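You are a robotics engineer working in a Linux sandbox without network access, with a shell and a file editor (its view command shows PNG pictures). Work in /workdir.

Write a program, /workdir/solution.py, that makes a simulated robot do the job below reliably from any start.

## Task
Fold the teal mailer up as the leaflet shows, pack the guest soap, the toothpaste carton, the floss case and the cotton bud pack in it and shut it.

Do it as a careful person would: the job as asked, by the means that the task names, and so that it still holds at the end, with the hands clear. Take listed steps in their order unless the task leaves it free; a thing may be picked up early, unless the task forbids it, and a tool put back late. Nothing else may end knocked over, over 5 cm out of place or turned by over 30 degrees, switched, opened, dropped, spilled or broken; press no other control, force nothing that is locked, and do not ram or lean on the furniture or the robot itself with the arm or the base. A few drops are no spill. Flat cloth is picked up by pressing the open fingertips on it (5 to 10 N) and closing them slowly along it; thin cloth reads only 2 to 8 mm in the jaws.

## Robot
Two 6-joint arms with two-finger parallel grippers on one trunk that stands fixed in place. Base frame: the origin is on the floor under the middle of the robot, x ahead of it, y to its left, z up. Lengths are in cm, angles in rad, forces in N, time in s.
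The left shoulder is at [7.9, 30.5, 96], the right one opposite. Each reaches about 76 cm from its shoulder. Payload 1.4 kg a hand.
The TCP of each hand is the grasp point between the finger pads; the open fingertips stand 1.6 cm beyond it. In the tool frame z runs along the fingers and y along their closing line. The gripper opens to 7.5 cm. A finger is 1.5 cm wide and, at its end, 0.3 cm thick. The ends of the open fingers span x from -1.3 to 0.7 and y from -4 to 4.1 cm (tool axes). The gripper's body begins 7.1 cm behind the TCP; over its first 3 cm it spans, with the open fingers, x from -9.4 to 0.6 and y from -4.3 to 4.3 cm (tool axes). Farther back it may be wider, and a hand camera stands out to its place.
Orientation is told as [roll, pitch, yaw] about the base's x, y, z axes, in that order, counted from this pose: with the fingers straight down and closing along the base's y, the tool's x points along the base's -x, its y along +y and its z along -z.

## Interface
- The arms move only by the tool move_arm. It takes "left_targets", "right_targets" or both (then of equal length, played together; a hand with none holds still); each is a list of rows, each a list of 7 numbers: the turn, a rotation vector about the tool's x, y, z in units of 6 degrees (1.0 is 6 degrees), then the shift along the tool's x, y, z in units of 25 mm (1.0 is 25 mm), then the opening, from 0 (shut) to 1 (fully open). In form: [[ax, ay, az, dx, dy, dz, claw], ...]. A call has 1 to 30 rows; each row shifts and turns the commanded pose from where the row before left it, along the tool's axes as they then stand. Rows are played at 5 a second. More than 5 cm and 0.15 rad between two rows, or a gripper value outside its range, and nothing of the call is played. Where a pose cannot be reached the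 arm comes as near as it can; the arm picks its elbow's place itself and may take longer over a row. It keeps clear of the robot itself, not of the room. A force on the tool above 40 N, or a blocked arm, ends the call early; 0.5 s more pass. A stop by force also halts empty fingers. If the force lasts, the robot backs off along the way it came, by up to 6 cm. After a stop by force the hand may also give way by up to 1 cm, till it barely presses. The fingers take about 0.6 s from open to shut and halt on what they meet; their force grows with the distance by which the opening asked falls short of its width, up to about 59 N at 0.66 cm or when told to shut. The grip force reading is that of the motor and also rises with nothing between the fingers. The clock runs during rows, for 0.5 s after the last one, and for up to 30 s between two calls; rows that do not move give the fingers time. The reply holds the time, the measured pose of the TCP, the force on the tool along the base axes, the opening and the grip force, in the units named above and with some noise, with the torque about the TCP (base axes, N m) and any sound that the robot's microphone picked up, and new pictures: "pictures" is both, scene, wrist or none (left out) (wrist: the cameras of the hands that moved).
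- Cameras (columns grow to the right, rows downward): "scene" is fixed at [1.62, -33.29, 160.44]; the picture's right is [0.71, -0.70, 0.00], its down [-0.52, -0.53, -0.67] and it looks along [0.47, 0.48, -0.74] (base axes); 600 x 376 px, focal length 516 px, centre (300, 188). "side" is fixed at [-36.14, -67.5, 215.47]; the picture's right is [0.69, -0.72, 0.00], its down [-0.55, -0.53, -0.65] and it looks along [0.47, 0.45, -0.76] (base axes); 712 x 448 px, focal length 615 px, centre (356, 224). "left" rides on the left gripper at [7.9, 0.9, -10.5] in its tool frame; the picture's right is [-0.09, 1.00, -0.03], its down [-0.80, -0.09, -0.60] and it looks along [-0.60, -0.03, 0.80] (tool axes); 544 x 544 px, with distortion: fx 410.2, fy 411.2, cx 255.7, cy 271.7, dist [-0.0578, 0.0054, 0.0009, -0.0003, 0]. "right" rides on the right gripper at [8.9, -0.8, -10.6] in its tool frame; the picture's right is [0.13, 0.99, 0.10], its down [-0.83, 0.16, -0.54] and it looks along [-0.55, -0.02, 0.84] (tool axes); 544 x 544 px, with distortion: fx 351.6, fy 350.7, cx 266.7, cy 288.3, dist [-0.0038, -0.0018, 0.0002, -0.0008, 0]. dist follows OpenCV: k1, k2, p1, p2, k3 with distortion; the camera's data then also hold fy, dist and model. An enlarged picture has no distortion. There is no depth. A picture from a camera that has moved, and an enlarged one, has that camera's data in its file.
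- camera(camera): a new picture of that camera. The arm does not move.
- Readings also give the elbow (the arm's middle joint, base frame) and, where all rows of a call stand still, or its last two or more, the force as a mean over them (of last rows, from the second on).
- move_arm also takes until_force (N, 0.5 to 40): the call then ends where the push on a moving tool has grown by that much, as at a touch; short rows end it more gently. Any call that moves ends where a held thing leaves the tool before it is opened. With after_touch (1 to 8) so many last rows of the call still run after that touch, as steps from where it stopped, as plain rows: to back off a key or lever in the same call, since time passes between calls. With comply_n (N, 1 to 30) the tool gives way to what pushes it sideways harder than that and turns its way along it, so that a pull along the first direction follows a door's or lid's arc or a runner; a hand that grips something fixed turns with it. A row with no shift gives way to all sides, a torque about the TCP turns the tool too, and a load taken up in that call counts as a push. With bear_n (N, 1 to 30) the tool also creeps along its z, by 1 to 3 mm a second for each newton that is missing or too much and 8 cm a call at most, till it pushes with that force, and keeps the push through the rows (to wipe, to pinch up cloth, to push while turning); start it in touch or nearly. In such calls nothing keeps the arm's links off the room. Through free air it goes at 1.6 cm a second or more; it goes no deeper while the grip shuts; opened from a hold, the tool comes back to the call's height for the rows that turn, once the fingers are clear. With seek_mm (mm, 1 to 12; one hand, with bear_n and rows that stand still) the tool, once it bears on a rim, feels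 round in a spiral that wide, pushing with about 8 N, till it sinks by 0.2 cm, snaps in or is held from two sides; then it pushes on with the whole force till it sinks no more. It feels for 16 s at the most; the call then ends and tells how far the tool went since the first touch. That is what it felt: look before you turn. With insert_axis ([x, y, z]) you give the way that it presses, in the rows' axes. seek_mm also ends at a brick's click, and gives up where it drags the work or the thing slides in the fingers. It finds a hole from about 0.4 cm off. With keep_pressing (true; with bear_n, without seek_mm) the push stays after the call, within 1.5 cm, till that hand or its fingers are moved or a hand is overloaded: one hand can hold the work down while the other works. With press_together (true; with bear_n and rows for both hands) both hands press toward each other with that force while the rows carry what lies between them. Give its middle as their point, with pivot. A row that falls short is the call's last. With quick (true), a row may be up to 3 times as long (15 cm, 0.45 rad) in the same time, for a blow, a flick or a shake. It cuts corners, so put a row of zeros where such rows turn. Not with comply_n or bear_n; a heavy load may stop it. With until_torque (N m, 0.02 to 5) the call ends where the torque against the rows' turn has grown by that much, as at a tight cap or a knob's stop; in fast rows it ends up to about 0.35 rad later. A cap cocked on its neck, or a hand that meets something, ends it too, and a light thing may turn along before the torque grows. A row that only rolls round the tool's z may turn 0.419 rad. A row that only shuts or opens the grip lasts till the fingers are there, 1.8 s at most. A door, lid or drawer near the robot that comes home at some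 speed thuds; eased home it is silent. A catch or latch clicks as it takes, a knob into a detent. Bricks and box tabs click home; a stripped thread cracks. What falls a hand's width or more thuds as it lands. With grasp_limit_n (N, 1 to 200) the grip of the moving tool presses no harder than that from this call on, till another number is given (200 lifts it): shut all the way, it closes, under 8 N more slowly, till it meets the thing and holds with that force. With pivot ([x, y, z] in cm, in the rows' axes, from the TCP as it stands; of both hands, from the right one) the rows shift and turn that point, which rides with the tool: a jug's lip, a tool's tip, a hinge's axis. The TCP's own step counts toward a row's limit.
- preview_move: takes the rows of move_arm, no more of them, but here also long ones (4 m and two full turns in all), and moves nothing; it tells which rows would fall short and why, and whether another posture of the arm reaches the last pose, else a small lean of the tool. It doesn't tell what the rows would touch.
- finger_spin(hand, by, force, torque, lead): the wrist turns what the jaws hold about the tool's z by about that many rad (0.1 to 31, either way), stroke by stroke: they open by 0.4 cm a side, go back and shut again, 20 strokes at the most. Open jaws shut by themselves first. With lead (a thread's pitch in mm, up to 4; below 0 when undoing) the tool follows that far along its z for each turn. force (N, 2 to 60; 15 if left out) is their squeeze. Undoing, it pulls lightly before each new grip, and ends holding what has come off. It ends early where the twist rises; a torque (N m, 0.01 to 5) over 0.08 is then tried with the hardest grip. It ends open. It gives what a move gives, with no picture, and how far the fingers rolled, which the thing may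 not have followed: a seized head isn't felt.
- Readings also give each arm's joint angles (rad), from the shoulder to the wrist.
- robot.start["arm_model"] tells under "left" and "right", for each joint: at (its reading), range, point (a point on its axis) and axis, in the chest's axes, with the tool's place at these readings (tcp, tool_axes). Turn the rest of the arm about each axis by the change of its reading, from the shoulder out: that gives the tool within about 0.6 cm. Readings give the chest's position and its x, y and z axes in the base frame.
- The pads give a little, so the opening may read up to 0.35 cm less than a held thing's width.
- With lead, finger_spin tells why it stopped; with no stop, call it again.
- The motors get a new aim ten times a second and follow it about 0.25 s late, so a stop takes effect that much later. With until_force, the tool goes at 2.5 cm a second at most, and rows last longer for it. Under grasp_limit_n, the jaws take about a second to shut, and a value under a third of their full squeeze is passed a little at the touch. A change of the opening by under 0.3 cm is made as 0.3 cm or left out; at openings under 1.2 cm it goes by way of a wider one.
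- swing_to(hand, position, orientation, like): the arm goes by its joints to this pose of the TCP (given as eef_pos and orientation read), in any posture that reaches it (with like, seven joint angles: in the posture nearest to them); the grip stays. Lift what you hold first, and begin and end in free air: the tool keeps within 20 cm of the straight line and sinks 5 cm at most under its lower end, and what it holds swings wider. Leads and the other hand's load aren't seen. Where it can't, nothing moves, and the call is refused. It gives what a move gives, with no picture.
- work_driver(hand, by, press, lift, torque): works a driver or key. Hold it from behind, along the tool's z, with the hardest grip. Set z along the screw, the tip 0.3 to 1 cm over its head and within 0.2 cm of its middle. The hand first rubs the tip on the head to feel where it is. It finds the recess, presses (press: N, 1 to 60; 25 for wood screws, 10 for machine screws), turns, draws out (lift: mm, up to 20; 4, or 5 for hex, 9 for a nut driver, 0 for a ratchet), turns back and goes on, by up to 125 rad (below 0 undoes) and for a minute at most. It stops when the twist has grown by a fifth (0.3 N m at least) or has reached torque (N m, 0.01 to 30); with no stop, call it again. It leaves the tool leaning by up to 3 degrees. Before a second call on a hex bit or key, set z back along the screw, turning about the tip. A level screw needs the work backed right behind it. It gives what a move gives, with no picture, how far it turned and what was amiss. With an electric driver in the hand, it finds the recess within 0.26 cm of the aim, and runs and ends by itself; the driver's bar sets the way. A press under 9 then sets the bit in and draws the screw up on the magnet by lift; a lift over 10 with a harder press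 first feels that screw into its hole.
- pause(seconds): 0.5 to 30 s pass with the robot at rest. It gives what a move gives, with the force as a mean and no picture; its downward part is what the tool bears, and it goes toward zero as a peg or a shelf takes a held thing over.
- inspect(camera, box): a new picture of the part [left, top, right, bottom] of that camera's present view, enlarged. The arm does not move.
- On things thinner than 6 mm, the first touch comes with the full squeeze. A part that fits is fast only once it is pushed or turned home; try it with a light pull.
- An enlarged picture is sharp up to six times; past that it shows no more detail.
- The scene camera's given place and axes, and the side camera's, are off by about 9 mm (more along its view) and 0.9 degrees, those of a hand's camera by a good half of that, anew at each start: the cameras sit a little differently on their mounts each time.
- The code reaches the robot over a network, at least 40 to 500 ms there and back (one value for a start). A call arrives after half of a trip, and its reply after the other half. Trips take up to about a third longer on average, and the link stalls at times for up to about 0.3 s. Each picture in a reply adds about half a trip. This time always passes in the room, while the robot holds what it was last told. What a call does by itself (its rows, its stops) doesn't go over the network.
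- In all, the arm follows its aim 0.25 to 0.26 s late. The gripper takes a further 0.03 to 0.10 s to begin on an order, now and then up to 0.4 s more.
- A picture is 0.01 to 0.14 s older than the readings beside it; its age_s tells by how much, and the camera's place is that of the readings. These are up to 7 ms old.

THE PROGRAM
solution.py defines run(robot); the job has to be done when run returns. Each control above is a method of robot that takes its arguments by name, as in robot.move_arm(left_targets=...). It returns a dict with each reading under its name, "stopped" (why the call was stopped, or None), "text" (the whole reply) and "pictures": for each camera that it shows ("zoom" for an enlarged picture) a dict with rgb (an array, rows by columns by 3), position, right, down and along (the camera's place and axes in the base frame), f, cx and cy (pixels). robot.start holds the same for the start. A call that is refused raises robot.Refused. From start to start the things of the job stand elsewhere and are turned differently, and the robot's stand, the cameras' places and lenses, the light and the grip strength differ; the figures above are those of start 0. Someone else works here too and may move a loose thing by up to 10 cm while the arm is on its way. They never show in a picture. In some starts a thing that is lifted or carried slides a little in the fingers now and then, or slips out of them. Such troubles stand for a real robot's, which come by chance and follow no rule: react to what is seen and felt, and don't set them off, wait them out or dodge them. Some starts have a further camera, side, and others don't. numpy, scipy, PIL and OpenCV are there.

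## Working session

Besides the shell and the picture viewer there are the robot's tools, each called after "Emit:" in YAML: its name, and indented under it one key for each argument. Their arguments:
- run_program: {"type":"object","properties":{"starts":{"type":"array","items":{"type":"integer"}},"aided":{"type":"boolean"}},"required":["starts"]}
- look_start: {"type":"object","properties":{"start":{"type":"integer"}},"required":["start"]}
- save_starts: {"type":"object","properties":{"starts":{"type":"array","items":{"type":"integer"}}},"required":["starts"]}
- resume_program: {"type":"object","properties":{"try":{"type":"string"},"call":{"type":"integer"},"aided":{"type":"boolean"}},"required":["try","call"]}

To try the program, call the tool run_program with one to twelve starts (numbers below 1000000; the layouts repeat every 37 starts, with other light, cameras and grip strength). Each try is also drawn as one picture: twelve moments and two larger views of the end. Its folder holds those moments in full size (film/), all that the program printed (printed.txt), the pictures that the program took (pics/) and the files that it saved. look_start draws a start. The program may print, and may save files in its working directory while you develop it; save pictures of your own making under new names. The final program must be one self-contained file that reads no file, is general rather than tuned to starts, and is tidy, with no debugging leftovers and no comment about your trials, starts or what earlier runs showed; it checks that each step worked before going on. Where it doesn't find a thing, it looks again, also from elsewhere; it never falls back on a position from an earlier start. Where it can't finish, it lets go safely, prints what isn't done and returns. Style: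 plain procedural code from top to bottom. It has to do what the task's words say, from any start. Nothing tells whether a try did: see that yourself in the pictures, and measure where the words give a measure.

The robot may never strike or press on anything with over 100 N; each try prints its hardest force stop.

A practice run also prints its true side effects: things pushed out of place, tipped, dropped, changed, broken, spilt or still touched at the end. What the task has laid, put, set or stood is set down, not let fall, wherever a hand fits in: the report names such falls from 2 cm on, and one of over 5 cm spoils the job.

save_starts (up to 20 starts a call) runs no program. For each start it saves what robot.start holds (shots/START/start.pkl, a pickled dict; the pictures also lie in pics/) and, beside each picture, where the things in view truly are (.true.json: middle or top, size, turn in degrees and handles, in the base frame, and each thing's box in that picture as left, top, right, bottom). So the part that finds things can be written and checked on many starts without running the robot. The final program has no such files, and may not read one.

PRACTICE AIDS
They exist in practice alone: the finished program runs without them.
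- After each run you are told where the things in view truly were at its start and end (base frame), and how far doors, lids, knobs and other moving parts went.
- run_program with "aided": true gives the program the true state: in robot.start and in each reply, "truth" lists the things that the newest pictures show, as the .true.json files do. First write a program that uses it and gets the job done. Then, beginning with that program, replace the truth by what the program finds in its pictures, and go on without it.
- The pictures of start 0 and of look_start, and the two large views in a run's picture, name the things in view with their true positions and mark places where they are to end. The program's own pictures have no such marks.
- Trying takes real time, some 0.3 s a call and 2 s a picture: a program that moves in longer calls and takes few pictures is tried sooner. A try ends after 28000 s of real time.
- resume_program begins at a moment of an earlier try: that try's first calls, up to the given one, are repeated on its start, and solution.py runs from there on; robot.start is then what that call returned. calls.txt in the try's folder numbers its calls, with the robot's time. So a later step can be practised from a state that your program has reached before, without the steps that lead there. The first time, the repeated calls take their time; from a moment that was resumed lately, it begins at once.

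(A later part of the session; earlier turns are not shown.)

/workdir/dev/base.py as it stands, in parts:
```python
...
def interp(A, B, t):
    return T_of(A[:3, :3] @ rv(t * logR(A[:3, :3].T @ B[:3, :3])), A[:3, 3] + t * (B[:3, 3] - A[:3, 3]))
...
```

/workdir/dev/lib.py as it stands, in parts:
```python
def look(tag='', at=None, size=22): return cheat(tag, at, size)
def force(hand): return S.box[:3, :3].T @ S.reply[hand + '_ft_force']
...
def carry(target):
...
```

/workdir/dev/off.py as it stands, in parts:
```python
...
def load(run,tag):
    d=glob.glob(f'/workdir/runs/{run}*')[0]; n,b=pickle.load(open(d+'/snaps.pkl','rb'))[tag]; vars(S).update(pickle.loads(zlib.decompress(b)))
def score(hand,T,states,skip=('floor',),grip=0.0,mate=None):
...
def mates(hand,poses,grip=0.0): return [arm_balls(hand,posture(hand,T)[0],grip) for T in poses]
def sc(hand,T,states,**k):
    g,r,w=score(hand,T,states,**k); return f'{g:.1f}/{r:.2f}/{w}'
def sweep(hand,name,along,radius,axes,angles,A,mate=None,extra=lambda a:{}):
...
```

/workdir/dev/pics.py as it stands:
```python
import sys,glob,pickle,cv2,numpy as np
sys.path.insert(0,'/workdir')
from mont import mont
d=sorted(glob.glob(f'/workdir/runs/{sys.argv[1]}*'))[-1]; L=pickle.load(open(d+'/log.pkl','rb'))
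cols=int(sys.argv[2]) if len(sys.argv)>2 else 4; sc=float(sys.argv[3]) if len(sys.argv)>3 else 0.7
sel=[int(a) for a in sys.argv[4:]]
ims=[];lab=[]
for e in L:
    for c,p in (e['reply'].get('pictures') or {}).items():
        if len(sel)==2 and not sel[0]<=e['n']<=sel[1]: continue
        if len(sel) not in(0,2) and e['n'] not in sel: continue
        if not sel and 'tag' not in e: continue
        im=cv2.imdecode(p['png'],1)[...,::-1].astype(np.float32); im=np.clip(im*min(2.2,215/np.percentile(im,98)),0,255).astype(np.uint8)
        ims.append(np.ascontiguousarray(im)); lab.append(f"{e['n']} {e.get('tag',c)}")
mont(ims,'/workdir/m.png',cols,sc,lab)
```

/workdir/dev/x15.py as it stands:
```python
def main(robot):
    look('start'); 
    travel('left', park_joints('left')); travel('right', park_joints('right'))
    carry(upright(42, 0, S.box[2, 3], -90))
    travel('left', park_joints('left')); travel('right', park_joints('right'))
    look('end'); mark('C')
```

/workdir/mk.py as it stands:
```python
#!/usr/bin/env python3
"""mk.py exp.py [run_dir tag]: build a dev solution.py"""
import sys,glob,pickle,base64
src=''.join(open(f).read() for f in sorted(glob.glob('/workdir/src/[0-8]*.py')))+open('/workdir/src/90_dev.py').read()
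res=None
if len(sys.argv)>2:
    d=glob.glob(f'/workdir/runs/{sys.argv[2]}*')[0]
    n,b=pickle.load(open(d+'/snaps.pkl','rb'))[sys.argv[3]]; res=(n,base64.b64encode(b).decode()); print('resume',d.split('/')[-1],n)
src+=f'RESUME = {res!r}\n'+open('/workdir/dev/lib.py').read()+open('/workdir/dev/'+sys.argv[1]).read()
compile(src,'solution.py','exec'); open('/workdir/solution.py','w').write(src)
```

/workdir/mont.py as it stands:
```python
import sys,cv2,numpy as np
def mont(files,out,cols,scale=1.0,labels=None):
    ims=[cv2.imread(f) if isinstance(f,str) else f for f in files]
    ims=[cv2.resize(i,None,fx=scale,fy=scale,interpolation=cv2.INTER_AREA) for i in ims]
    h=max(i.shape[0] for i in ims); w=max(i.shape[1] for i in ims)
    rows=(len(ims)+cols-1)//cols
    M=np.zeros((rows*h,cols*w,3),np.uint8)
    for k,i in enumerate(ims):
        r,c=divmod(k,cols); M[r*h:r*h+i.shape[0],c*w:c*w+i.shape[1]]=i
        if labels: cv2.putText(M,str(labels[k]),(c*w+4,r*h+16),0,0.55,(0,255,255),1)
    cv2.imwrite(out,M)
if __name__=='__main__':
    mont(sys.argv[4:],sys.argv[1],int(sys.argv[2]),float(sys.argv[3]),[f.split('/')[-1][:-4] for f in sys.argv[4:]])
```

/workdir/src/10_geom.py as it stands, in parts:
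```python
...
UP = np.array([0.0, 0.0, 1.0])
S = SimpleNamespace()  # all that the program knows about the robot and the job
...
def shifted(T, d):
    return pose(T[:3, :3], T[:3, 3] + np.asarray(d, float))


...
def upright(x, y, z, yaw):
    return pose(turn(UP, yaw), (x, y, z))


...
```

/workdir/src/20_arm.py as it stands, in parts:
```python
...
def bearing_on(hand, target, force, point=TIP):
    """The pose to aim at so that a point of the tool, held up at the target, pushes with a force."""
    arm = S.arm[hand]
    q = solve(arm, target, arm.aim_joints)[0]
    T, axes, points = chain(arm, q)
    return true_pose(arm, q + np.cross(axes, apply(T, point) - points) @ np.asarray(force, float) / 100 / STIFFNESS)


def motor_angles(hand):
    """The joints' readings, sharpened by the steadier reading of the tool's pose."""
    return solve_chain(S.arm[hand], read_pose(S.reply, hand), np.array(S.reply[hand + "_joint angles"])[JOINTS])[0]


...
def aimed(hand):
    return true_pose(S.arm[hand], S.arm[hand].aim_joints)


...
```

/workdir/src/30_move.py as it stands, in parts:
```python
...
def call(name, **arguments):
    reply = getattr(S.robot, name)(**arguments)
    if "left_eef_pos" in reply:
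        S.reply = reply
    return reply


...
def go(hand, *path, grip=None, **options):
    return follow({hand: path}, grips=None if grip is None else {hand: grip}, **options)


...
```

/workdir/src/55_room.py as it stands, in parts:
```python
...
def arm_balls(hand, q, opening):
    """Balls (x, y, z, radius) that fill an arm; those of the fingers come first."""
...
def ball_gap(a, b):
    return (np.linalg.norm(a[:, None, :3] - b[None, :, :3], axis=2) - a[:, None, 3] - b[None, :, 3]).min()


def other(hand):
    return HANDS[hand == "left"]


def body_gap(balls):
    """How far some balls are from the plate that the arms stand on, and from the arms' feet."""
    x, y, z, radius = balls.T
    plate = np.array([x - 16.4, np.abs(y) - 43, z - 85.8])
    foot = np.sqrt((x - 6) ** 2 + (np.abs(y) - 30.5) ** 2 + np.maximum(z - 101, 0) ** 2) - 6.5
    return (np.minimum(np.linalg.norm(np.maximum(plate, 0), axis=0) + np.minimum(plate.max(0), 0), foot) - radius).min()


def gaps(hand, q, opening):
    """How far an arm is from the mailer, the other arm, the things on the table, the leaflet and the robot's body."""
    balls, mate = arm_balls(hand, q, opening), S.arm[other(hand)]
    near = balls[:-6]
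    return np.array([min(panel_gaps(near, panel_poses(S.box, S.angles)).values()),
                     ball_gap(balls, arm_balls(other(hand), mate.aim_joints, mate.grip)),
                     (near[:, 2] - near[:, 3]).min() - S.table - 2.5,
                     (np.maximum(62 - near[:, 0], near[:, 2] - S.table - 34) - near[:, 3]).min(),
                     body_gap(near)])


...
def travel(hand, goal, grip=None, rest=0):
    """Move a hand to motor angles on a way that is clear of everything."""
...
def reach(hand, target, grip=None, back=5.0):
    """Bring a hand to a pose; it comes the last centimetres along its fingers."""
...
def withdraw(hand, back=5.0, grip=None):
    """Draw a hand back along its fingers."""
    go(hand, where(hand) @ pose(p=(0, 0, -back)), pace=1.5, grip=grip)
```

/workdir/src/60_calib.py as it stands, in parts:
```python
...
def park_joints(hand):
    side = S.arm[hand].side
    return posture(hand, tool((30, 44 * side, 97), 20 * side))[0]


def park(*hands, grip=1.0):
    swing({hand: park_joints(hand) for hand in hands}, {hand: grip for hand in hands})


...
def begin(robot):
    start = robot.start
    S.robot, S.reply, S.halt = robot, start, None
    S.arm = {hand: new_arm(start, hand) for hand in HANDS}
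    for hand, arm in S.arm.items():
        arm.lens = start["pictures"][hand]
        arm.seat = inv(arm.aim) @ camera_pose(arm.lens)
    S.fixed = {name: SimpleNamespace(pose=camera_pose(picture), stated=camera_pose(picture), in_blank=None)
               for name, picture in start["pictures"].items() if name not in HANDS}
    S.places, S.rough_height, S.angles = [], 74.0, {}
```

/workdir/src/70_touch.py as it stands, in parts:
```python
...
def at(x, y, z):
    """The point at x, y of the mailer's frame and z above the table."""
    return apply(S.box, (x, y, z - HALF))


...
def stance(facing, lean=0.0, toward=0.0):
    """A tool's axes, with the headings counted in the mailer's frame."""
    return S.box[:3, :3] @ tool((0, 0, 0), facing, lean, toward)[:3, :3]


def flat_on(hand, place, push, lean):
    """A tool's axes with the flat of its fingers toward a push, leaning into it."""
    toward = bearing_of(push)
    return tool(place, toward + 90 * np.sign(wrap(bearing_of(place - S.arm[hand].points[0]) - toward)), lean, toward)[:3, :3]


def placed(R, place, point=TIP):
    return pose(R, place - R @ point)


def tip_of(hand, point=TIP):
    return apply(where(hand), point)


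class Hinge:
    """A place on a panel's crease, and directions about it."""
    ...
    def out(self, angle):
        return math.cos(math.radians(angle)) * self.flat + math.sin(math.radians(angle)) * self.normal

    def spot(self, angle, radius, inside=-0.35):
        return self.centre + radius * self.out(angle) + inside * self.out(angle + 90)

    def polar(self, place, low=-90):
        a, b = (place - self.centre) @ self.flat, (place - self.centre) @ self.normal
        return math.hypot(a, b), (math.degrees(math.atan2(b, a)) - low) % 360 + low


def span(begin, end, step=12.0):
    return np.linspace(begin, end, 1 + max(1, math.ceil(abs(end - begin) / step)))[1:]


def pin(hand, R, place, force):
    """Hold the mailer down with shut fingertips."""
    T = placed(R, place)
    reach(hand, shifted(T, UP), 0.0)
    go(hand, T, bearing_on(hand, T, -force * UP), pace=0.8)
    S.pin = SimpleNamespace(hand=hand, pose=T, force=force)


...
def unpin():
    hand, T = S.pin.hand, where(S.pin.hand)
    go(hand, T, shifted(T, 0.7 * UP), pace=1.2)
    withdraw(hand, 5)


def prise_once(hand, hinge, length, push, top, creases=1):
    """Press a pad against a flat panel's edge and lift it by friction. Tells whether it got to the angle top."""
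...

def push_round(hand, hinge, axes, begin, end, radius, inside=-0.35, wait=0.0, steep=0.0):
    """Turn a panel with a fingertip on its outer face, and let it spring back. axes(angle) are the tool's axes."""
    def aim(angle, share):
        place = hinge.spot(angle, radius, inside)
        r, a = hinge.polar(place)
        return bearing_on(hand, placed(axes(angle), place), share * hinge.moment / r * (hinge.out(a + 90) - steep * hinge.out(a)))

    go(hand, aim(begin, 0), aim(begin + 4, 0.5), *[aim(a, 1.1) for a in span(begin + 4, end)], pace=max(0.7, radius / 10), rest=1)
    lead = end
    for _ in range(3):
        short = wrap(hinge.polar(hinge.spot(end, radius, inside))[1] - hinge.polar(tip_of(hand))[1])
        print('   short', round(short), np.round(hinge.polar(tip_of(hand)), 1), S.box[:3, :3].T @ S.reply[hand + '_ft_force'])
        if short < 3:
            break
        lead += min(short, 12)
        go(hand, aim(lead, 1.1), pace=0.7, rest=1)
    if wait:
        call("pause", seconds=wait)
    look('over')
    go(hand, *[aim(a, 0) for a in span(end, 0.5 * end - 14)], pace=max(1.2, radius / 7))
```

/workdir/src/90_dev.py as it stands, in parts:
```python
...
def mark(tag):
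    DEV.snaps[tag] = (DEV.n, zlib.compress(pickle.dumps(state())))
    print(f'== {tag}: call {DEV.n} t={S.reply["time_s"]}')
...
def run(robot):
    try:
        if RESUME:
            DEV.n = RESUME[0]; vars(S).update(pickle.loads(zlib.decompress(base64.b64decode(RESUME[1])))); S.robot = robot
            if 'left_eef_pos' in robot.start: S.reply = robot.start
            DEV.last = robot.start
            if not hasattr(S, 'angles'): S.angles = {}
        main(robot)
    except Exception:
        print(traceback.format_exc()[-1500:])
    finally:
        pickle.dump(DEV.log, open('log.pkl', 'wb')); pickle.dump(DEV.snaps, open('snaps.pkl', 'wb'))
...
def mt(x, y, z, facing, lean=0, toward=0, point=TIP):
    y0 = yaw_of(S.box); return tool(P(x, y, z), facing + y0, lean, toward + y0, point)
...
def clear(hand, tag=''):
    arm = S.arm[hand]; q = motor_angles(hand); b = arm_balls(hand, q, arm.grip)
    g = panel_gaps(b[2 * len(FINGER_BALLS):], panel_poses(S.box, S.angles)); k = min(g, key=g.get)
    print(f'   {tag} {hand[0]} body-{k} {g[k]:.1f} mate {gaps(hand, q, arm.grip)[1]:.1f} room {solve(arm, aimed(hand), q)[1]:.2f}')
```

Emit:
resume_program:
  try: "027_start12"
  call: 193
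  aided: true

```text
start 12: the program ran to its end; ended at 427 s after 29 calls; force stops 0; side effects: kit box is still touched; picture: runs/036_start12/film.png
truly, at the start (base frame, cm): teal mailer middle [43.4, -0.2, 73.6], turned -156.0 degrees; guest soap middle [31.8, -34.0, 74.5], turned 145.0 degrees; teal mailer inside top [43.6, -0.6, 73.8], turned -156.0 degrees; toothpaste carton middle [44.9, 27.2, 74.5], turned 177.0 degrees; floss case middle [40.2, -30.4, 74.3], turned -172.0 degrees; cotton bud pack middle [28.5, 38.1, 74.4], turned 172.0 degrees; teal mailer right front ear middle [28.3, 2.8, 73.6], turned to -0.0 degrees (shut 90.0, open 0.0); teal mailer front wall middle [39.8, 8.0, 73.6], turned to 0.0 degrees (shut 90.0, open 0.0); teal mailer right back ear middle [35.4, -13.3, 73.6], turned to 0.0 degrees (shut 90.0, open 0.0); teal mailer right wall top middle [28.0, -6.9, 73.6], turned to 0.0 degrees (shut 90.0, open 0.0); teal mailer right outer wall middle [31.1, -5.6, 73.6], turned to -0.0 degrees (shut 90.0, open 0.0); teal mailer right inner wall middle [25.0, -8.3, 73.6], turned to 0.0 degrees (shut 90.0, open 0.0); teal mailer right lid wing middle [40.1, -21.1, 73.6], turned to 0.0 degrees (shut 90.0, open 0.0); teal mailer back wall middle [47.0, -8.4, 73.6], turned to -0.0 degrees (shut 90.0, open 0.0); teal mailer left front ear middle [51.4, 13.0, 73.6], turned to -0.0 degrees (shut 90.0, open 0.0); teal mailer lid middle [50.5, -16.4, 73.6], turned to -0.0 degrees (shut 90.0, open 0.0)
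truly, at the end (base frame, cm): teal mailer middle [40.5, 6.6, 73.6], turned -175.0 degrees; guest soap middle [31.8, -34.0, 74.5], turned 145.0 degrees; teal mailer inside top [40.6, 6.2, 73.8], turned -175.0 degrees; toothpaste carton middle [44.9, 27.2, 74.5], turned 177.0 degrees; floss case middle [40.2, -30.4, 74.3], turned -172.0 degrees; cotton bud pack middle [28.5, 38.1, 74.4], turned 172.0 degrees; teal mailer front wall middle [40.0, 12.1, 76.6], turned to 95.9 degrees (shut 90.0, open 0.0); teal mailer right outer wall middle [27.2, 5.3, 73.6], turned to 0.0 degrees (shut 90.0, open 0.0); teal mailer back wall middle [41.1, 0.1, 76.6], turned to 78.5 degrees (shut 90.0, open 0.0); teal mailer right back ear middle [28.6, -1.1, 76.5], turned to -1.2 degrees (shut 90.0, open 0.0); teal mailer right front ear middle [28.0, 12.8, 76.7], turned to -43.0 degrees (shut 90.0, open 0.0); teal mailer right wall top middle [23.8, 5.0, 73.6], turned to -0.0 degrees (shut 90.0, open 0.0); teal mailer right lid wing middle [29.9, -2.6, 85.4], turned to 0.1 degrees (shut 90.0, open 0.0); teal mailer left front ear middle [51.7, 15.0, 76.7], turned to -43.0 degrees (shut 90.0, open 0.0); teal mailer lid middle [41.3, -1.5, 85.3], turned to 1.3 degrees (shut 90.0, open 0.0); teal mailer right inner wall middle [20.5, 4.6, 73.6], turned to -0.0 degrees (shut 90.0, open 0.0)
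truly, parts that move: teal mailer right front ear turns from 90 (shut) to 0 (open) degrees: -0 at the start, -75.2 to -0 on the way, -43 at the end; teal mailer front wall turns from 90 (shut) to 0 (open) degrees: 0 at the start, 0 to 160.1 on the way, 95.9 at the end; teal mailer right back ear turns from 90 (shut) to 0 (open) degrees: 0 at the start, -1.3 to 0 on the way, -1.2 at the end; teal mailer right wall top turns from 90 (shut) to 0 (open) degrees: 0 at the start, 0 to 0 on the way, -0 at the end; teal mailer right outer wall turns from 90 (shut) to 0 (open) degrees: -0 at the start, -0 to -0 on the way, 0 at the end; teal mailer right inner wall turns from 90 (shut) to 0 (open) degrees: 0 at the start, 0 to 0 on the way, -0 at the end; teal mailer right lid wing turns from 90 (shut) to 0 (open) degrees: 0 at the start, 0 to 0.1 on the way, 0.1 at the end; teal mailer back wall turns from 90 (shut) to 0 (open) degrees: -0 at the start, -0 to 78.5 on the way, 78.5 at the end
[194] start ([40.5, 6.6, 73.6], -175.0, 0) {'front': 18.9, 'flap': 42.8, 'back': 78.5}
[204] f6 ([40.5, 6.6, 73.6], -175.0, 0) {'front': 135.4, 'right front ear': -2.1, 'back': 78.5, 'left front ear': -2.1}
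[ 0.16 -2.72  6.5 ] (4.526360067139843, 131.81750084296962)
[206] f9 ([40.5, 6.6, 73.6], -175.0, 0) {'front': 137.7, 'right front ear': -6.1, 'back': 78.5, 'left front ear': -6.1}
[ 1.39 -3.63  7.1 ] (4.457337121135006, 134.708708929117)
[208] f12 ([40.5, 6.6, 73.6], -175.0, 0) {'front': 140.5, 'right front ear': -11.9, 'back': 78.5, 'left front ear': -11.9}
[ 0.98 -3.7   9.7 ] (4.368489310822132, 137.22780772821443)
[210] f16 ([40.5, 6.6, 73.6], -175.0, 0) {'front': 145.2, 'right front ear': -23.6, 'back': 78.5, 'left front ear': -23.6}
[ 1.26 -3.92 13.4 ] (4.34528941360117, 142.35266237610372)
[212] f20 ([40.5, 6.6, 73.6], -175.0, 0) {'front': 153.1, 'right front ear': -49.8, 'back': 78.5, 'left front ear': -49.8}
[ 1.24 -1.92 16.5 ] (4.246575271893601, 150.61422506436256)
[214] rest ([40.5, 6.6, 73.6], -175.0, 0) {'front': 88.5, 'back': 78.5, 'right front ear': -29.6, 'left front ear': -29.6}
[216] again ([40.5, 6.6, 73.6], -175.0, 0) {'front': 160.0, 'right front ear': -73.7, 'back': 78.5, 'left front ear': -73.7}
[218] held ([40.5, 6.6, 73.6], -175.0, 0) {'front': 160.1, 'right front ear': -75.2, 'back': 78.5, 'left front ear': -75.2}
[220] rest ([40.5, 6.6, 73.6], -175.0, 0) {'front': 95.9, 'back': 78.5, 'right front ear': -43.0, 'left front ear': -43.0}
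[222] later ([40.5, 6.6, 73.6], -175.0, 0) {'front': 95.9, 'back': 78.5, 'right front ear': -43.0, 'left front ear': -43.0}
```

```bash
cd /workdir && python3 - <<'E'
s=open('src/70_touch.py').read()
i=s.index('def push_round')
s=s[:i]+'''def pushing(hand, hinge, R, angle, radius, share, inside=-0.35, steep=0.0):
    """The aim of a fingertip that bears on a panel's outer face with a share of what its crease resists with."""
    place = hinge.spot(angle, radius, inside)
    r, a = hinge.polar(place)
    return bearing_on(hand, placed(R, place), share * hinge.moment / r * (hinge.out(a + 90) - steep * hinge.out(a)))


def pushed_angle(hand, hinge, inside=-0.35):
    radius, angle = hinge.polar(tip_of(hand))
    return angle - math.degrees(math.asin(np.clip(inside / radius, -1, 1)))


def slip_under(hand, hinge, R, angle, length):
    """Slide the shut fingertips under a panel's raised edge."""
    height = max(0.0, (length - 2) * math.sin(math.radians(angle)) - 1.0)
    edge, down = length * math.cos(math.radians(angle)), 2.5 * (height == 0) * UP
    reach(hand, placed(R, hinge.spot(0, edge + 1.4, height + 1)), 0.0, 2)
    go(hand, *[bearing_on(hand, placed(R, hinge.spot(0, r, height)), -down) for r in (edge + 1.4, edge - 1.6)], pace=0.5)


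def press_on(hand, hinge, R, angle, goal, radius, share, most, inside=-0.35, steep=0.0):
    """Bear harder on a panel until it has come to an angle."""
    for _ in range(12):
        now = pushed_angle(hand, hinge, inside)
        print('   press', round(share, 1), round(now), np.round(hinge.polar(tip_of(hand))[0], 1))
        if now > goal - 1.5 or share >= most:
            break
        share = min(most, share + np.clip(0.06 * (goal - now), 0.2, 0.6))
        go(hand, pushing(hand, hinge, R, max(angle, now), radius, share, inside, steep), pace=0.7, rest=1)


''' +s[i:]
open('src/70_touch.py','w').write(s)
E
cat > dev/x21.py <<'E'
def lift_edge(hand, name, along, push, creases=1):
    for _ in range(4):
        hinge = Hinge(name, along)
        prise_once(hand, hinge, hinge.length, push, 27 if S.angles.get(name, 0) < 2 else 36); look('prised')
        if S.angles.get(name, 0) > 7: return
def main(robot):
    look('start'); park('left')
    F, B = 'left', 'right'
    pin(F, stance(150, 42, 90), at(2, 15, 0.45), 23)
    lift_edge(B, 'flap', 2, 14)
    hinge = Hinge('flap', 2); R = flat_on(B, hinge.spot(0, 4), -hinge.flat, 48); a0 = S.angles['flap']
    slip_under(B, hinge, R, a0, hinge.length)
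    go(B, *[pushing(B, hinge, R, a, 4.1, 1.1) for a in span(a0, 112)], pace=0.7, rest=1); press_on(B, hinge, R, 112, 112, 4.1, 1.1, 2); look('over')
    go(B, *[pushing(B, hinge, R, a, 4.1, 0) for a in span(112, 45)], pace=1.2); look('flap')
    unpin(); mark('flap')
    pin(F, stance(180, 20, 90), at(3, -2.5, 0.45), 20); clear(F)
    b = math.radians(S.angles['flap']); hinge = Hinge('back', 3); R = flat_on(B, at(3, 24, 0), -hinge.flat, 45)
    r, h = 17.55 + 1.2 * math.cos(b) + 0.35 * math.sin(b), 1.2 * math.sin(b) - 0.35 * math.cos(b)
    go(B, placed(R, at(3, 26, 0.8)), pace=1)
    go(B, pushing(B, hinge, R, 0, r, 0, h), *[pushing(B, hinge, R, a, r, 1.1, h, 1.5) for a in span(0, 84)], pace=1.5, rest=1); look('half'); mark('half')
    go(B, *[pushing(B, hinge, R, 86, r, 1.0) for r in (17, 13, 9, 7, 5.2)], pace=1.5, rest=1); look('slid')
    go(B, *[pushing(B, hinge, R, a, 5.2, np.interp(a, (95, 110), (1.2, 2.4)), steep=0.2) for a in span(86, 136)], pace=0.7, rest=1); look('136')
    press_on(B, hinge, R, 136, 151, 5.2, 2.4, 6, steep=0.25); call('pause', seconds=20); look('over'); print(force(B))
    go(B, *[pushing(B, hinge, R, a, 5.2, 0) for a in span(140, 70)], pace=1.2); withdraw(B); unpin(); look('back'); mark('back')
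    travel(F, park_joints(F))
    pin(B, stance(185, 15, 190), at(4.5, 0.8, 0.45), 23); clear(B)
    lift_edge(F, 'front', 4, 14)
    hinge = Hinge('front', 2.5); R = flat_on(F, hinge.spot(0, 4), -hinge.flat, 48); a0 = S.angles['front']
    slip_under(F, hinge, R, a0, hinge.length)
    go(F, *[pushing(F, hinge, R, a, 4.7, 1.1) for a in span(a0, 136)], pace=0.7, rest=1); press_on(F, hinge, R, 136, 151, 4.7, 1.1, 5, steep=0.25); call('pause', seconds=20); look('over')
    go(F, *[pushing(F, hinge, R, a, 4.7, 0) for a in span(140, 70)], pace=1.2); withdraw(F); unpin(); look('front'); mark('front')
E
./mk.py x21.py 018 A
```

```text
resume 018_start12 68
```

Emit:
resume_program:
  try: "018_start12"
  call: 68
  aided: true

```text
start 12: the program ran to its end; ended at 269 s after 71 calls; force stops 1, the hardest at 41 N; side effects: kit box is still touched; picture: runs/037_start12/film.png
truly, at the start (base frame, cm): teal mailer middle [43.4, -0.2, 73.6], turned -156.0 degrees; guest soap middle [31.8, -34.0, 74.5], turned 145.0 degrees; teal mailer inside top [43.6, -0.6, 73.8], turned -156.0 degrees; toothpaste carton middle [44.9, 27.2, 74.5], turned 177.0 degrees; floss case middle [40.2, -30.4, 74.3], turned -172.0 degrees; cotton bud pack middle [28.5, 38.1, 74.4], turned 172.0 degrees; teal mailer right front ear middle [28.3, 2.8, 73.6], turned to -0.0 degrees (shut 90.0, open 0.0); teal mailer front wall middle [39.8, 8.0, 73.6], turned to 0.0 degrees (shut 90.0, open 0.0); teal mailer right back ear middle [35.4, -13.3, 73.6], turned to 0.0 degrees (shut 90.0, open 0.0); teal mailer right wall top middle [28.0, -6.9, 73.6], turned to 0.0 degrees (shut 90.0, open 0.0); teal mailer right outer wall middle [31.1, -5.6, 73.6], turned to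 -0.0 degrees (shut 90.0, open 0.0); teal mailer right inner wall middle [25.0, -8.3, 73.6], turned to 0.0 degrees (shut 90.0, open 0.0); teal mailer right lid wing middle [40.1, -21.1, 73.6], turned to 0.0 degrees (shut 90.0, open 0.0); teal mailer back wall middle [47.0, -8.4, 73.6], turned to -0.0 degrees (shut 90.0, open 0.0); teal mailer left front ear middle [51.4, 13.0, 73.6], turned to -0.0 degrees (shut 90.0, open 0.0); teal mailer lid middle [50.5, -16.4, 73.6], turned to -0.0 degrees (shut 90.0, open 0.0)
truly, at the end (base frame, cm): teal mailer middle [40.6, 8.1, 73.6], turned -174.0 degrees; guest soap middle [31.8, -34.0, 74.5], turned 145.0 degrees; teal mailer inside top [40.6, 7.7, 73.8], turned -174.0 degrees; toothpaste carton middle [44.9, 27.2, 74.5], turned 177.0 degrees; floss case middle [40.2, -30.4, 74.3], turned -172.0 degrees; cotton bud pack middle [28.5, 38.1, 74.4], turned 172.0 degrees; teal mailer back wall middle [41.4, -0.3, 75.3], turned to 32.0 degrees (shut 90.0, open 0.0); teal mailer right outer wall middle [27.2, 6.8, 73.6], turned to 0.1 degrees (shut 90.0, open 0.0); teal mailer right back ear middle [28.8, -1.5, 75.2], turned to 0.1 degrees (shut 90.0, open 0.0); teal mailer front wall middle [39.7, 17.0, 73.6], turned to 0.0 degrees (shut 90.0, open 0.0); teal mailer right wall top middle [23.9, 6.5, 73.6], turned to 0.0 degrees (shut 90.0, open 0.0); teal mailer right front ear middle [27.1, 15.7, 73.6], turned to 0.0 degrees (shut 90.0, open 0.0); teal mailer lid middle [41.6, -2.4, 82.6], turned to 63.0 degrees (shut 90.0, open 0.0); teal mailer right lid wing middle [30.2, -3.5, 82.7], turned to 0.2 degrees (shut 90.0, open 0.0); teal mailer right inner wall middle [20.6, 6.1, 73.6], turned to -0.0 degrees (shut 90.0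, open 0.0); teal mailer left outer wall middle [53.9, 9.5, 73.6], turned to 0.0 degrees (shut 90.0, open 0.0)
truly, parts that move: teal mailer right front ear turns from 90 (shut) to 0 (open) degrees: -0 at the start, -0 to -0 on the way, 0 at the end; teal mailer front wall turns from 90 (shut) to 0 (open) degrees: 0 at the start, 0 to 0 on the way, 0 at the end; teal mailer right back ear turns from 90 (shut) to 0 (open) degrees: 0 at the start, 0 to 0.1 on the way, 0.1 at the end; teal mailer right wall top turns from 90 (shut) to 0 (open) degrees: 0 at the start, 0 to 0 on the way, 0 at the end; teal mailer right outer wall turns from 90 (shut) to 0 (open) degrees: -0 at the start, -0 to 0.2 on the way, 0.1 at the end; teal mailer right inner wall turns from 90 (shut) to 0 (open) degrees: 0 at the start, 0 to 0 on the way, -0 at the end; teal mailer right lid wing turns from 90 (shut) to 0 (open) degrees: 0 at the start, 0 to 0.2 on the way, 0.2 at the end; teal mailer back wall turns from 90 (shut) to 0 (open) degrees: -0 at the start, -0 to 80.1 on the way, 32 at the end
ort by 0.6 cm and 0.0 rad)']
  !! 73 None ['row 1 (row 1: the arm would meet the other arm; short by 0.7 cm and 0.0 rad)']
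   prise 0 6 4.0 -0.4
[81] prised ([40.5, 7.1, 73.6], -174.0, 0) {}
   prise 12 27 5.1 3.0
[101] prised ([40.5, 7.1, 73.6], -174.0, 0) {'flap': 9.5}
   press 1.1 111 3.7
[106] over ([40.5, 7.1, 73.6], -174.0, 0) {'flap': 108.7}
[108] flap ([40.5, 7.1, 73.6], -174.0, 0) {'flap': 54.9}
== flap: call 110 t=194.1
    l body-front 6.6 mate 27.4 room 1.09
[116] half ([40.1, 6.2, 73.6], -175.0, 0) {'flap': 56.8, 'lid': 10.6, 'back': 80.1}
== half: call 116 t=206.7
[118] slid ([40.1, 6.2, 73.6], -175.0, 0) {'lid': 82.8, 'flap': -34.1, 'back': 60.5}
[120] 136 ([40.1, 6.3, 73.6], -175.0, 0) {'lid': 90.1, 'back': 63.3, 'flap': -27.0}
   press 2.4 109 8.6
   press 3.0 109 8.6
   press 3.6 110 8.6
   press 4.2 110 8.5
   press 4.8 111 8.5
  !! 125 stopped in row 2 (right hand): the force on the tool passed its limit at 41 N (the readings are from after the stop); the commanded pose is now the measured one []
   press 5.4 109 9.5
   press 6.0 120 8.4
   press 6 120 8.4
[129] over ([40.5, 8.1, 73.6], -174.0, 0) {'lid': 96.7, 'back': 57.6, 'flap': -33.0}
[ 3.6  20.84 29.8 ]
[134] back ([40.5, 8.1, 73.6], -174.0, 0) {'lid': 63.2, 'back': 31.9, 'flap': -5.9}
== back: call 134 t=252.8
    r body-lid 4.6 mate 28.4 room 0.87
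  !! 139 stopped in row 12 (left hand): the arm was blocked (arm near the other arm); the commanded pose is now the measured one []
Traceback (most recent call last):
  File "solution.py", line 1031, in run
    main(robot)
    ~~~~^^^^^^^
  File "solution.py", line 1149, in main
    lift_edge(F, 'front', 4, 14)
    ~~~~~~~~~^^^^^^^^^^^^^^^^^^^
  File "solution.py", line 1126, in lift_edge
    prise_once(hand, hinge, hinge.length, push, 27 if S.angles.get(name, 0) < 2 else 36); look('prised')
    ~~~~~~~~~~^^^^^^^^^^^^^^^^^^^^^^^^^^^^^^^^^^^^^^^^^^^^^^^^^^^^^^^^^^^^^^^^^^^^^^^^^^
  File "solution.py", line 903, in prise_once
    reach(hand, placed(R, edge + 1.3 * hinge.flat + UP, pad), 1.0, 3)
    ~~~~~^^^^^^^^^^^^^^^^^^^^^^^^^^^^^^^^^^^^^^^^^^^^^^^^^^^^^^^^^^^^
  File "solution.py", line 568, in reach
    travel(hand, q, grip)
    ~~~~~~^^^^^^^^^^^^^^^
  File "solution.py", line 558, in travel
    raise Failed(f"the {hand} arm was stopped on its way: {S.halt}")
<run_path>.Failed: the left arm was stopped on its way: stopped in row 12 (left hand): the arm was blocked (arm near the other arm); the commanded pose is now the measured one
```

```bash
cd /workdir && python3 dev/pics.py 037 4 0.5
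```

```text
(no output)
```

View /workdir/m.png

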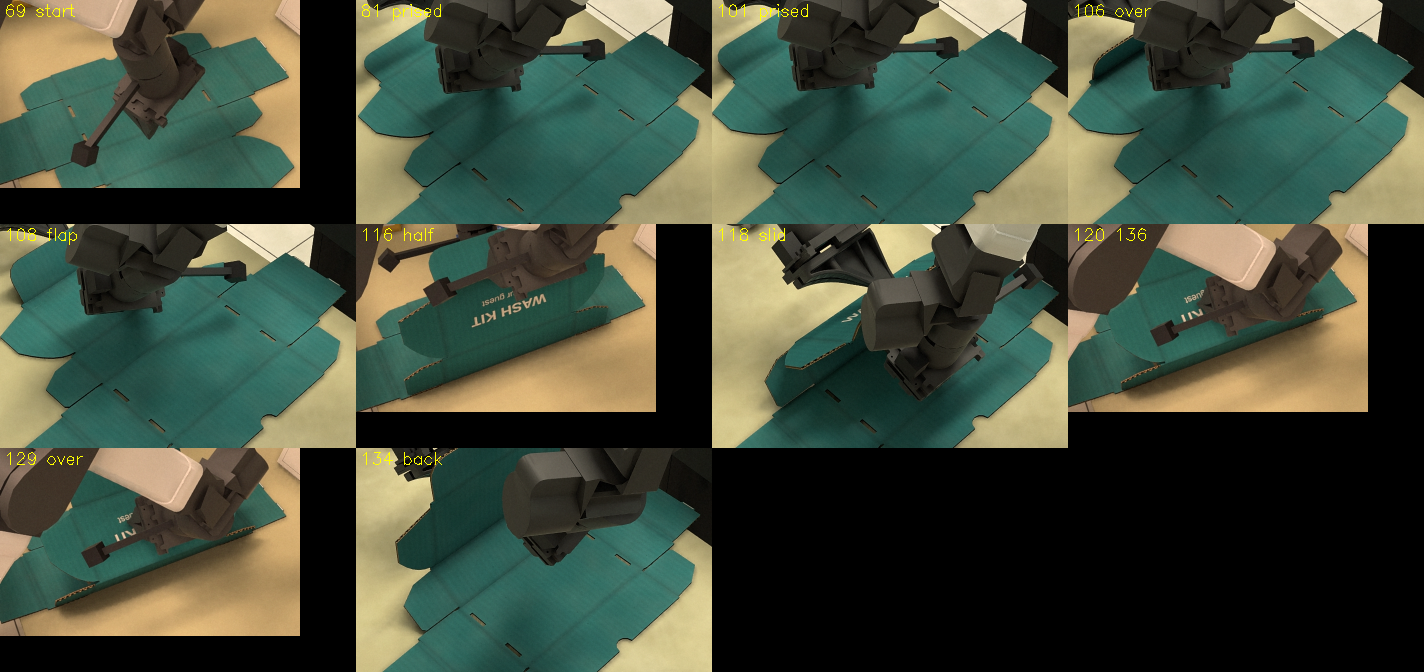

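```bash
cd /workdir && cat > dev/k6.py <<'E'
exec(open('/workdir/dev/off.py').read()); load('037','flap')
A=dict(S.angles); h=Hinge('back',3)
M=mates('left',[mt(3,-2.5,0.45,180,20,90)])
for l in (60,68,75):
  sweep('right','back',3,5.0,lambda a:flat_on('right',at(3,12,0),-h.flat,np.interp(a,(55,100),(l,45))),(50,55,70,100),A,M)
sweep('right','back',3,5.0,lambda a:flat_on('right',at(3,12,0),-h.flat,45),(120,136,150),A,M,lambda a:dict(lid=100-a))
for l in (95,100,105,110): print(l,sc('left',mt(3,-2.5,0.45,180,20,90),[dict(A,back=l)]),sc('left',mt(3,-2.5,0.45,180,20,90),[dict(A,back=150,lid=l-160)]))
E
python3 dev/k6.py
python3 - <<'E'
s=open('/workdir/dev/x21.py').read()
a=s.index("    look('start')"); b=s.index("    pin(F, stance(180, 20")
s=s[:a]+"    F, B = 'left', 'right'\n"+s[b:]
s=s.replace("span(0, 84)","span(0, 104)")
a=s.index("    go(B, *[pushing(B, hinge, R, 86"); b=s.index("    press_on(B, hinge, R, 136")
s=s[:a]+'''    go(B, *[pushing(B, hinge, R, a, r, 0, h) for a in span(104, 44)], pace=2.5); look('let'); a0 = S.angles['back']; hinge = Hinge('back', 3)
    axes = lambda a: flat_on(B, at(3, 12, 0), -hinge.flat, np.interp(a, (55, 100), (68, 45)))
    go(B, placed(axes(a0), hinge.spot(a0, 11, -3.5)), placed(axes(a0), hinge.spot(a0, 4.9, -0.8)), pace=1.5); look('placed')
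    go(B, *[pushing(B, hinge, axes(a), a, 4.9, np.interp(a, (a0, 95, 110), (0.3, 1.2, 2.4))) for a in span(a0, 136)], pace=0.7, rest=1); look('136')
'''+s[b:].replace('5.2','4.9')
open('/workdir/dev/x22.py','w').write(s)
E
./mk.py x22.py 037 flap
```

```text
50:-0.9lid/0.5/0.1 55:0.0lid/0.5/0.1 70:0.5lid/0.6/0.2 100:0.6lid/0.8/0.3
50:0.4lid/0.3/0.1 55:0.5lid/0.4/0.2 70:0.6lid/0.5/0.2 100:0.6lid/0.8/0.3
50:0.5lid/0.2/0.2 55:0.6lid/0.2/0.2 70:0.6lid/0.4/0.2 100:0.6lid/0.8/0.3
120:0.8lid/0.8/0.5 136:0.9lid/0.8/0.6 150:1.0lid/0.8/0.6
95 1.6/1.06/flap -0.7/1.06/flap
100 -0.2/1.06/flap -1.7/1.06/flap
105 -2.0/1.06/flap -2.1/1.06/flap
110 -2.8/1.06/flap -1.7/1.06/flap
resume 037_start12 110
```

```bash
cd /workdir && sed -i 's/stance(180, 20, 90)/stance(180, 32, 90)/; s/span(0, 104)/span(0, 106)/' dev/x22.py && ./mk.py x22.py 037 flap
```

```text
resume 037_start12 110
```

Emit:
resume_program:
  try: "037_start12"
  call: 110
  aided: true

```text
start 12: the program ran to its end; ended at 277 s after 32 calls; force stops 0; side effects: kit box is still touched; picture: runs/038_start12/film.png
truly, at the start (base frame, cm): teal mailer middle [43.4, -0.2, 73.6], turned -156.0 degrees; guest soap middle [31.8, -34.0, 74.5], turned 145.0 degrees; teal mailer inside top [43.6, -0.6, 73.8], turned -156.0 degrees; toothpaste carton middle [44.9, 27.2, 74.5], turned 177.0 degrees; floss case middle [40.2, -30.4, 74.3], turned -172.0 degrees; cotton bud pack middle [28.5, 38.1, 74.4], turned 172.0 degrees; teal mailer right front ear middle [28.3, 2.8, 73.6], turned to -0.0 degrees (shut 90.0, open 0.0); teal mailer front wall middle [39.8, 8.0, 73.6], turned to 0.0 degrees (shut 90.0, open 0.0); teal mailer right back ear middle [35.4, -13.3, 73.6], turned to 0.0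 degrees (shut 90.0, open 0.0); teal mailer right wall top middle [28.0, -6.9, 73.6], turned to 0.0 degrees (shut 90.0, open 0.0); teal mailer right outer wall middle [31.1, -5.6, 73.6], turned to -0.0 degrees (shut 90.0, open 0.0); teal mailer right inner wall middle [25.0, -8.3, 73.6], turned to 0.0 degrees (shut 90.0, open 0.0); teal mailer right lid wing middle [40.1, -21.1, 73.6], turned to 0.0 degrees (shut 90.0, open 0.0); teal mailer back wall middle [47.0, -8.4, 73.6], turned to -0.0 degrees (shut 90.0, open 0.0); teal mailer left front ear middle [51.4, 13.0, 73.6], turned to -0.0 degrees (shut 90.0, open 0.0); teal mailer lid middle [50.5, -16.4, 73.6], turned to -0.0 degrees (shut 90.0, open 0.0)
truly, at the end (base frame, cm): teal mailer middle [40.1, 5.0, 73.6], turned -174.0 degrees; guest soap middle [31.8, -34.0, 74.5], turned 145.0 degrees; teal mailer inside top [40.2, 4.6, 73.8], turned -174.0 degrees; toothpaste carton middle [44.9, 27.2, 74.5], turned 177.0 degrees; floss case middle [40.2, -30.4, 74.3], turned -172.0 degrees; cotton bud pack middle [28.5, 38.1, 74.4], turned 172.0 degrees; teal mailer back wall middle [40.7, -0.9, 76.7], turned to 89.7 degrees (shut 90.0, open 0.0); teal mailer front wall middle [39.3, 13.9, 73.6], turned to 0.0 degrees (shut 90.0, open 0.0); teal mailer right outer wall middle [26.8, 3.7, 73.6], turned to 0.0 degrees (shut 90.0, open 0.0); teal mailer right back ear middle [28.9, -3.7, 76.5], turned to -38.9 degrees (shut 90.0, open 0.0); teal mailer right wall top middle [23.4, 3.4, 73.6], turned to -0.0 degrees (shut 90.0, open 0.0); teal mailer right front ear middle [26.7, 12.6, 73.6], turned to 0.0 degrees (shut 90.0, open 0.0); teal mailer lid middle [41.0, -3.7, 84.7], turned to -29.8 degrees (shut 90.0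, open 0.0); teal mailer right lid wing middle [29.6, -4.9, 84.8], turned to 0.2 degrees (shut 90.0, open 0.0); teal mailer right inner wall middle [20.1, 3.1, 73.6], turned to -0.0 degrees (shut 90.0, open 0.0); teal mailer left front ear middle [51.8, 15.0, 73.6], turned to 0.0 degrees (shut 90.0, open 0.0)
truly, parts that move: teal mailer right front ear turns from 90 (shut) to 0 (open) degrees: -0 at the start, -0 to -0 on the way, 0 at the end; teal mailer front wall turns from 90 (shut) to 0 (open) degrees: 0 at the start, 0 to 0 on the way, 0 at the end; teal mailer right back ear turns from 90 (shut) to 0 (open) degrees: 0 at the start, -68.7 to 0.1 on the way, -38.9 at the end; teal mailer right wall top turns from 90 (shut) to 0 (open) degrees: 0 at the start, 0 to 0 on the way, -0 at the end; teal mailer right outer wall turns from 90 (shut) to 0 (open) degrees: -0 at the start, -0 to -0 on the way, 0 at the end; teal mailer right inner wall turns from 90 (shut) to 0 (open) degrees: 0 at the start, 0 to 0 on the way, -0 at the end; teal mailer right lid wing turns from 90 (shut) to 0 (open) degrees: 0 at the start, 0 to 0.2 on the way, 0.2 at the end; teal mailer back wall turns from 90 (shut) to 0 (open) degrees: -0 at the start, -0 to 158 on the way, 89.7 at the end
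    l body-front 5.0 mate 27.7 room 1.08
[117] half ([40.1, 6.1, 73.6], -175.0, 0) {'flap': 55.6, 'lid': 9.2, 'back': 104.3}
== half: call 117 t=208.9
[119] let ([40.1, 6.1, 73.6], -175.0, 0) {'flap': 55.4, 'back': 48.2}
[121] placed ([40.1, 6.1, 73.6], -175.0, 0) {'back': 48.2, 'flap': 55.3}
[123] 136 ([40.1, 6.1, 73.6], -175.0, 0) {'back': 131.5, 'lid': -27.2, 'flap': 57.8}
   press 2.4 134 5.5
   press 3.0 137 5.4
   press 3.6 140 5.3
   press 4.2 144 5.3
   press 4.6 146 5.3
   press 4.9 149 5.2
   press 5.1 152 5.2
[131] over ([40.1, 6.1, 73.6], -175.0, 0) {'back': 158.0, 'lid': -55.3, 'right back ear': -68.7, 'flap': 31.7, 'left back ear': -68.7}
[ 0.38 -0.23 13.7 ]
[136] back ([40.1, 5.0, 73.6], -174.0, 0) {'lid': -29.8, 'back': 89.7, 'flap': 47.8, 'right back ear': -38.9}
== back: call 136 t=256.2
    r body-lid 1.5 mate 31.1 room 0.96
  !! 142 stopped in row 14 (left hand): the arm was blocked (arm near the other arm); the commanded pose is now the measured one []
Traceback (most recent call last):
  File "solution.py", line 1031, in run
    main(robot)
    ~~~~^^^^^^^
  File "solution.py", line 1143, in main
    lift_edge(F, 'front', 4, 14)
    ~~~~~~~~~^^^^^^^^^^^^^^^^^^^
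  File "solution.py", line 1126, in lift_edge
    prise_once(hand, hinge, hinge.length, push, 27 if S.angles.get(name, 0) < 2 else 36); look('prised')
    ~~~~~~~~~~^^^^^^^^^^^^^^^^^^^^^^^^^^^^^^^^^^^^^^^^^^^^^^^^^^^^^^^^^^^^^^^^^^^^^^^^^^
  File "solution.py", line 903, in prise_once
    reach(hand, placed(R, edge + 1.3 * hinge.flat + UP, pad), 1.0, 3)
    ~~~~~^^^^^^^^^^^^^^^^^^^^^^^^^^^^^^^^^^^^^^^^^^^^^^^^^^^^^^^^^^^^
  File "solution.py", line 568, in reach
    travel(hand, q, grip)
    ~~~~~~^^^^^^^^^^^^^^^
  File "solution.py", line 558, in travel
    raise Failed(f"the {hand} arm was stopped on its way: {S.halt}")
<run_path>.Failed: the left arm was stopped on its way: stopped in row 14 (left hand): the arm was blocked (arm near the other arm); the commanded pose is now the measured one
```

```bash
cd /workdir && python3 dev/pics.py 038 4 0.5
```

```text
(no output)
```

View /workdir/m.png

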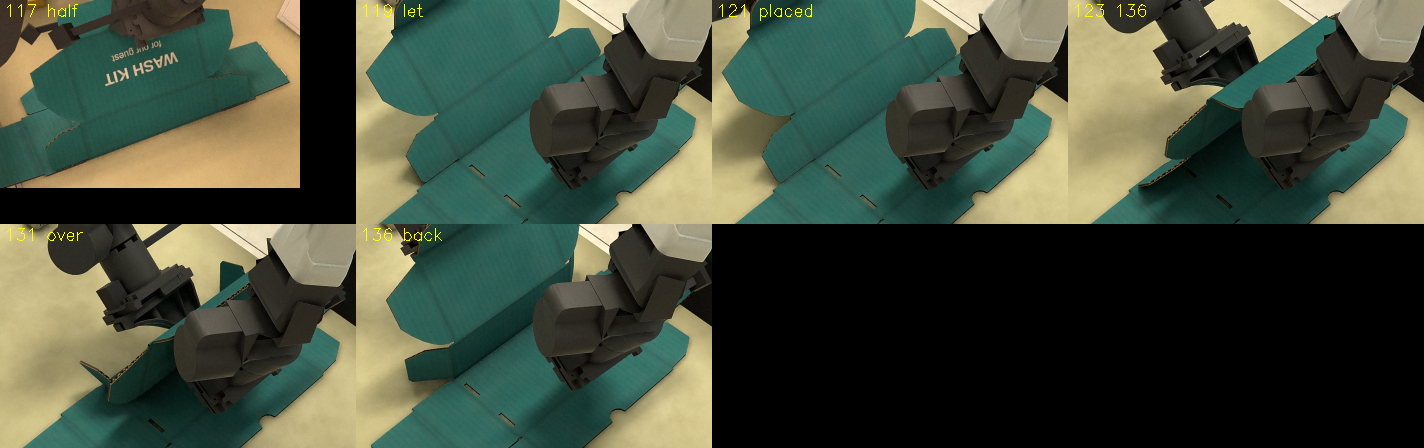

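```bash
cd /workdir && python3 - <<'E'
s=open('src/55_room.py').read()
s=s.replace('''def body_gap(balls):''','''def standing_balls(hand):
    """The balls of an arm where it is, and where it is aimed."""
    if hand not in S.balls:
        S.balls[hand] = np.vstack([arm_balls(hand, q, S.arm[hand].grip) for q in (motor_angles(hand), S.arm[hand].aim_joints)])
    return S.balls[hand]


def body_gap(balls):''')
s=s.replace("balls, mate = arm_balls(hand, q, opening), S.arm[other(hand)]","balls = arm_balls(hand, q, opening)").replace("ball_gap(balls, arm_balls(other(hand), mate.aim_joints, mate.grip))","ball_gap(balls, standing_balls(other(hand)))")
open('src/55_room.py','w').write(s)
s=open('src/30_move.py').read(); s=s.replace("        S.reply = reply\n","        S.reply, S.balls = reply, {}\n"); open('src/30_move.py','w').write(s)
s=open('src/90_dev.py').read(); s=s.replace("        S.reply = reply\n","        S.reply, S.balls = reply, {}\n").replace("            if not hasattr(S, 'angles')","            S.balls = {}\n            if not hasattr(S, 'angles')"); open('src/90_dev.py','w').write(s)
s=open('src/60_calib.py').read(); s=s.replace("S.robot, S.reply, S.halt = robot, start, None","S.robot, S.reply, S.halt, S.balls = robot, start, None, {}"); open('src/60_calib.py','w').write(s)
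s=open('dev/off.py').read(); s=s.replace("zlib.decompress(b)))","zlib.decompress(b))); S.balls={}"); open('dev/off.py','w').write(s)
s=open('src/70_touch.py').read()
s=s.replace('''    go(hand, T, shifted(T, 0.7 * UP), pace=1.2)
''','''    go(hand, bearing_on(hand, T, -0.6 * S.pin.force * UP), bearing_on(hand, T, -4 * UP), shifted(T, 1.5 * UP), pace=3.5)
''')
open('src/70_touch.py','w').write(s)
s=open('dev/x22.py').read()
i=s.index('def main'); open('dev/lib.py','a').write(s[:i])
open('dev/x23.py','w').write("def main(robot):\n    F, B = 'left', 'right'\n"+s[s.index("    travel(F, park_joints(F))"):]+'''    travel('left', park_joints('left')); travel('right', park_joints('right'))
    carry(upright(42, 0, S.box[2, 3], -90))
    travel('left', park_joints('left')); travel('right', park_joints('right'))
    look('end'); mark('C')
''')
E
./mk.py x23.py 038 back
```

```text
resume 038_start12 136
```

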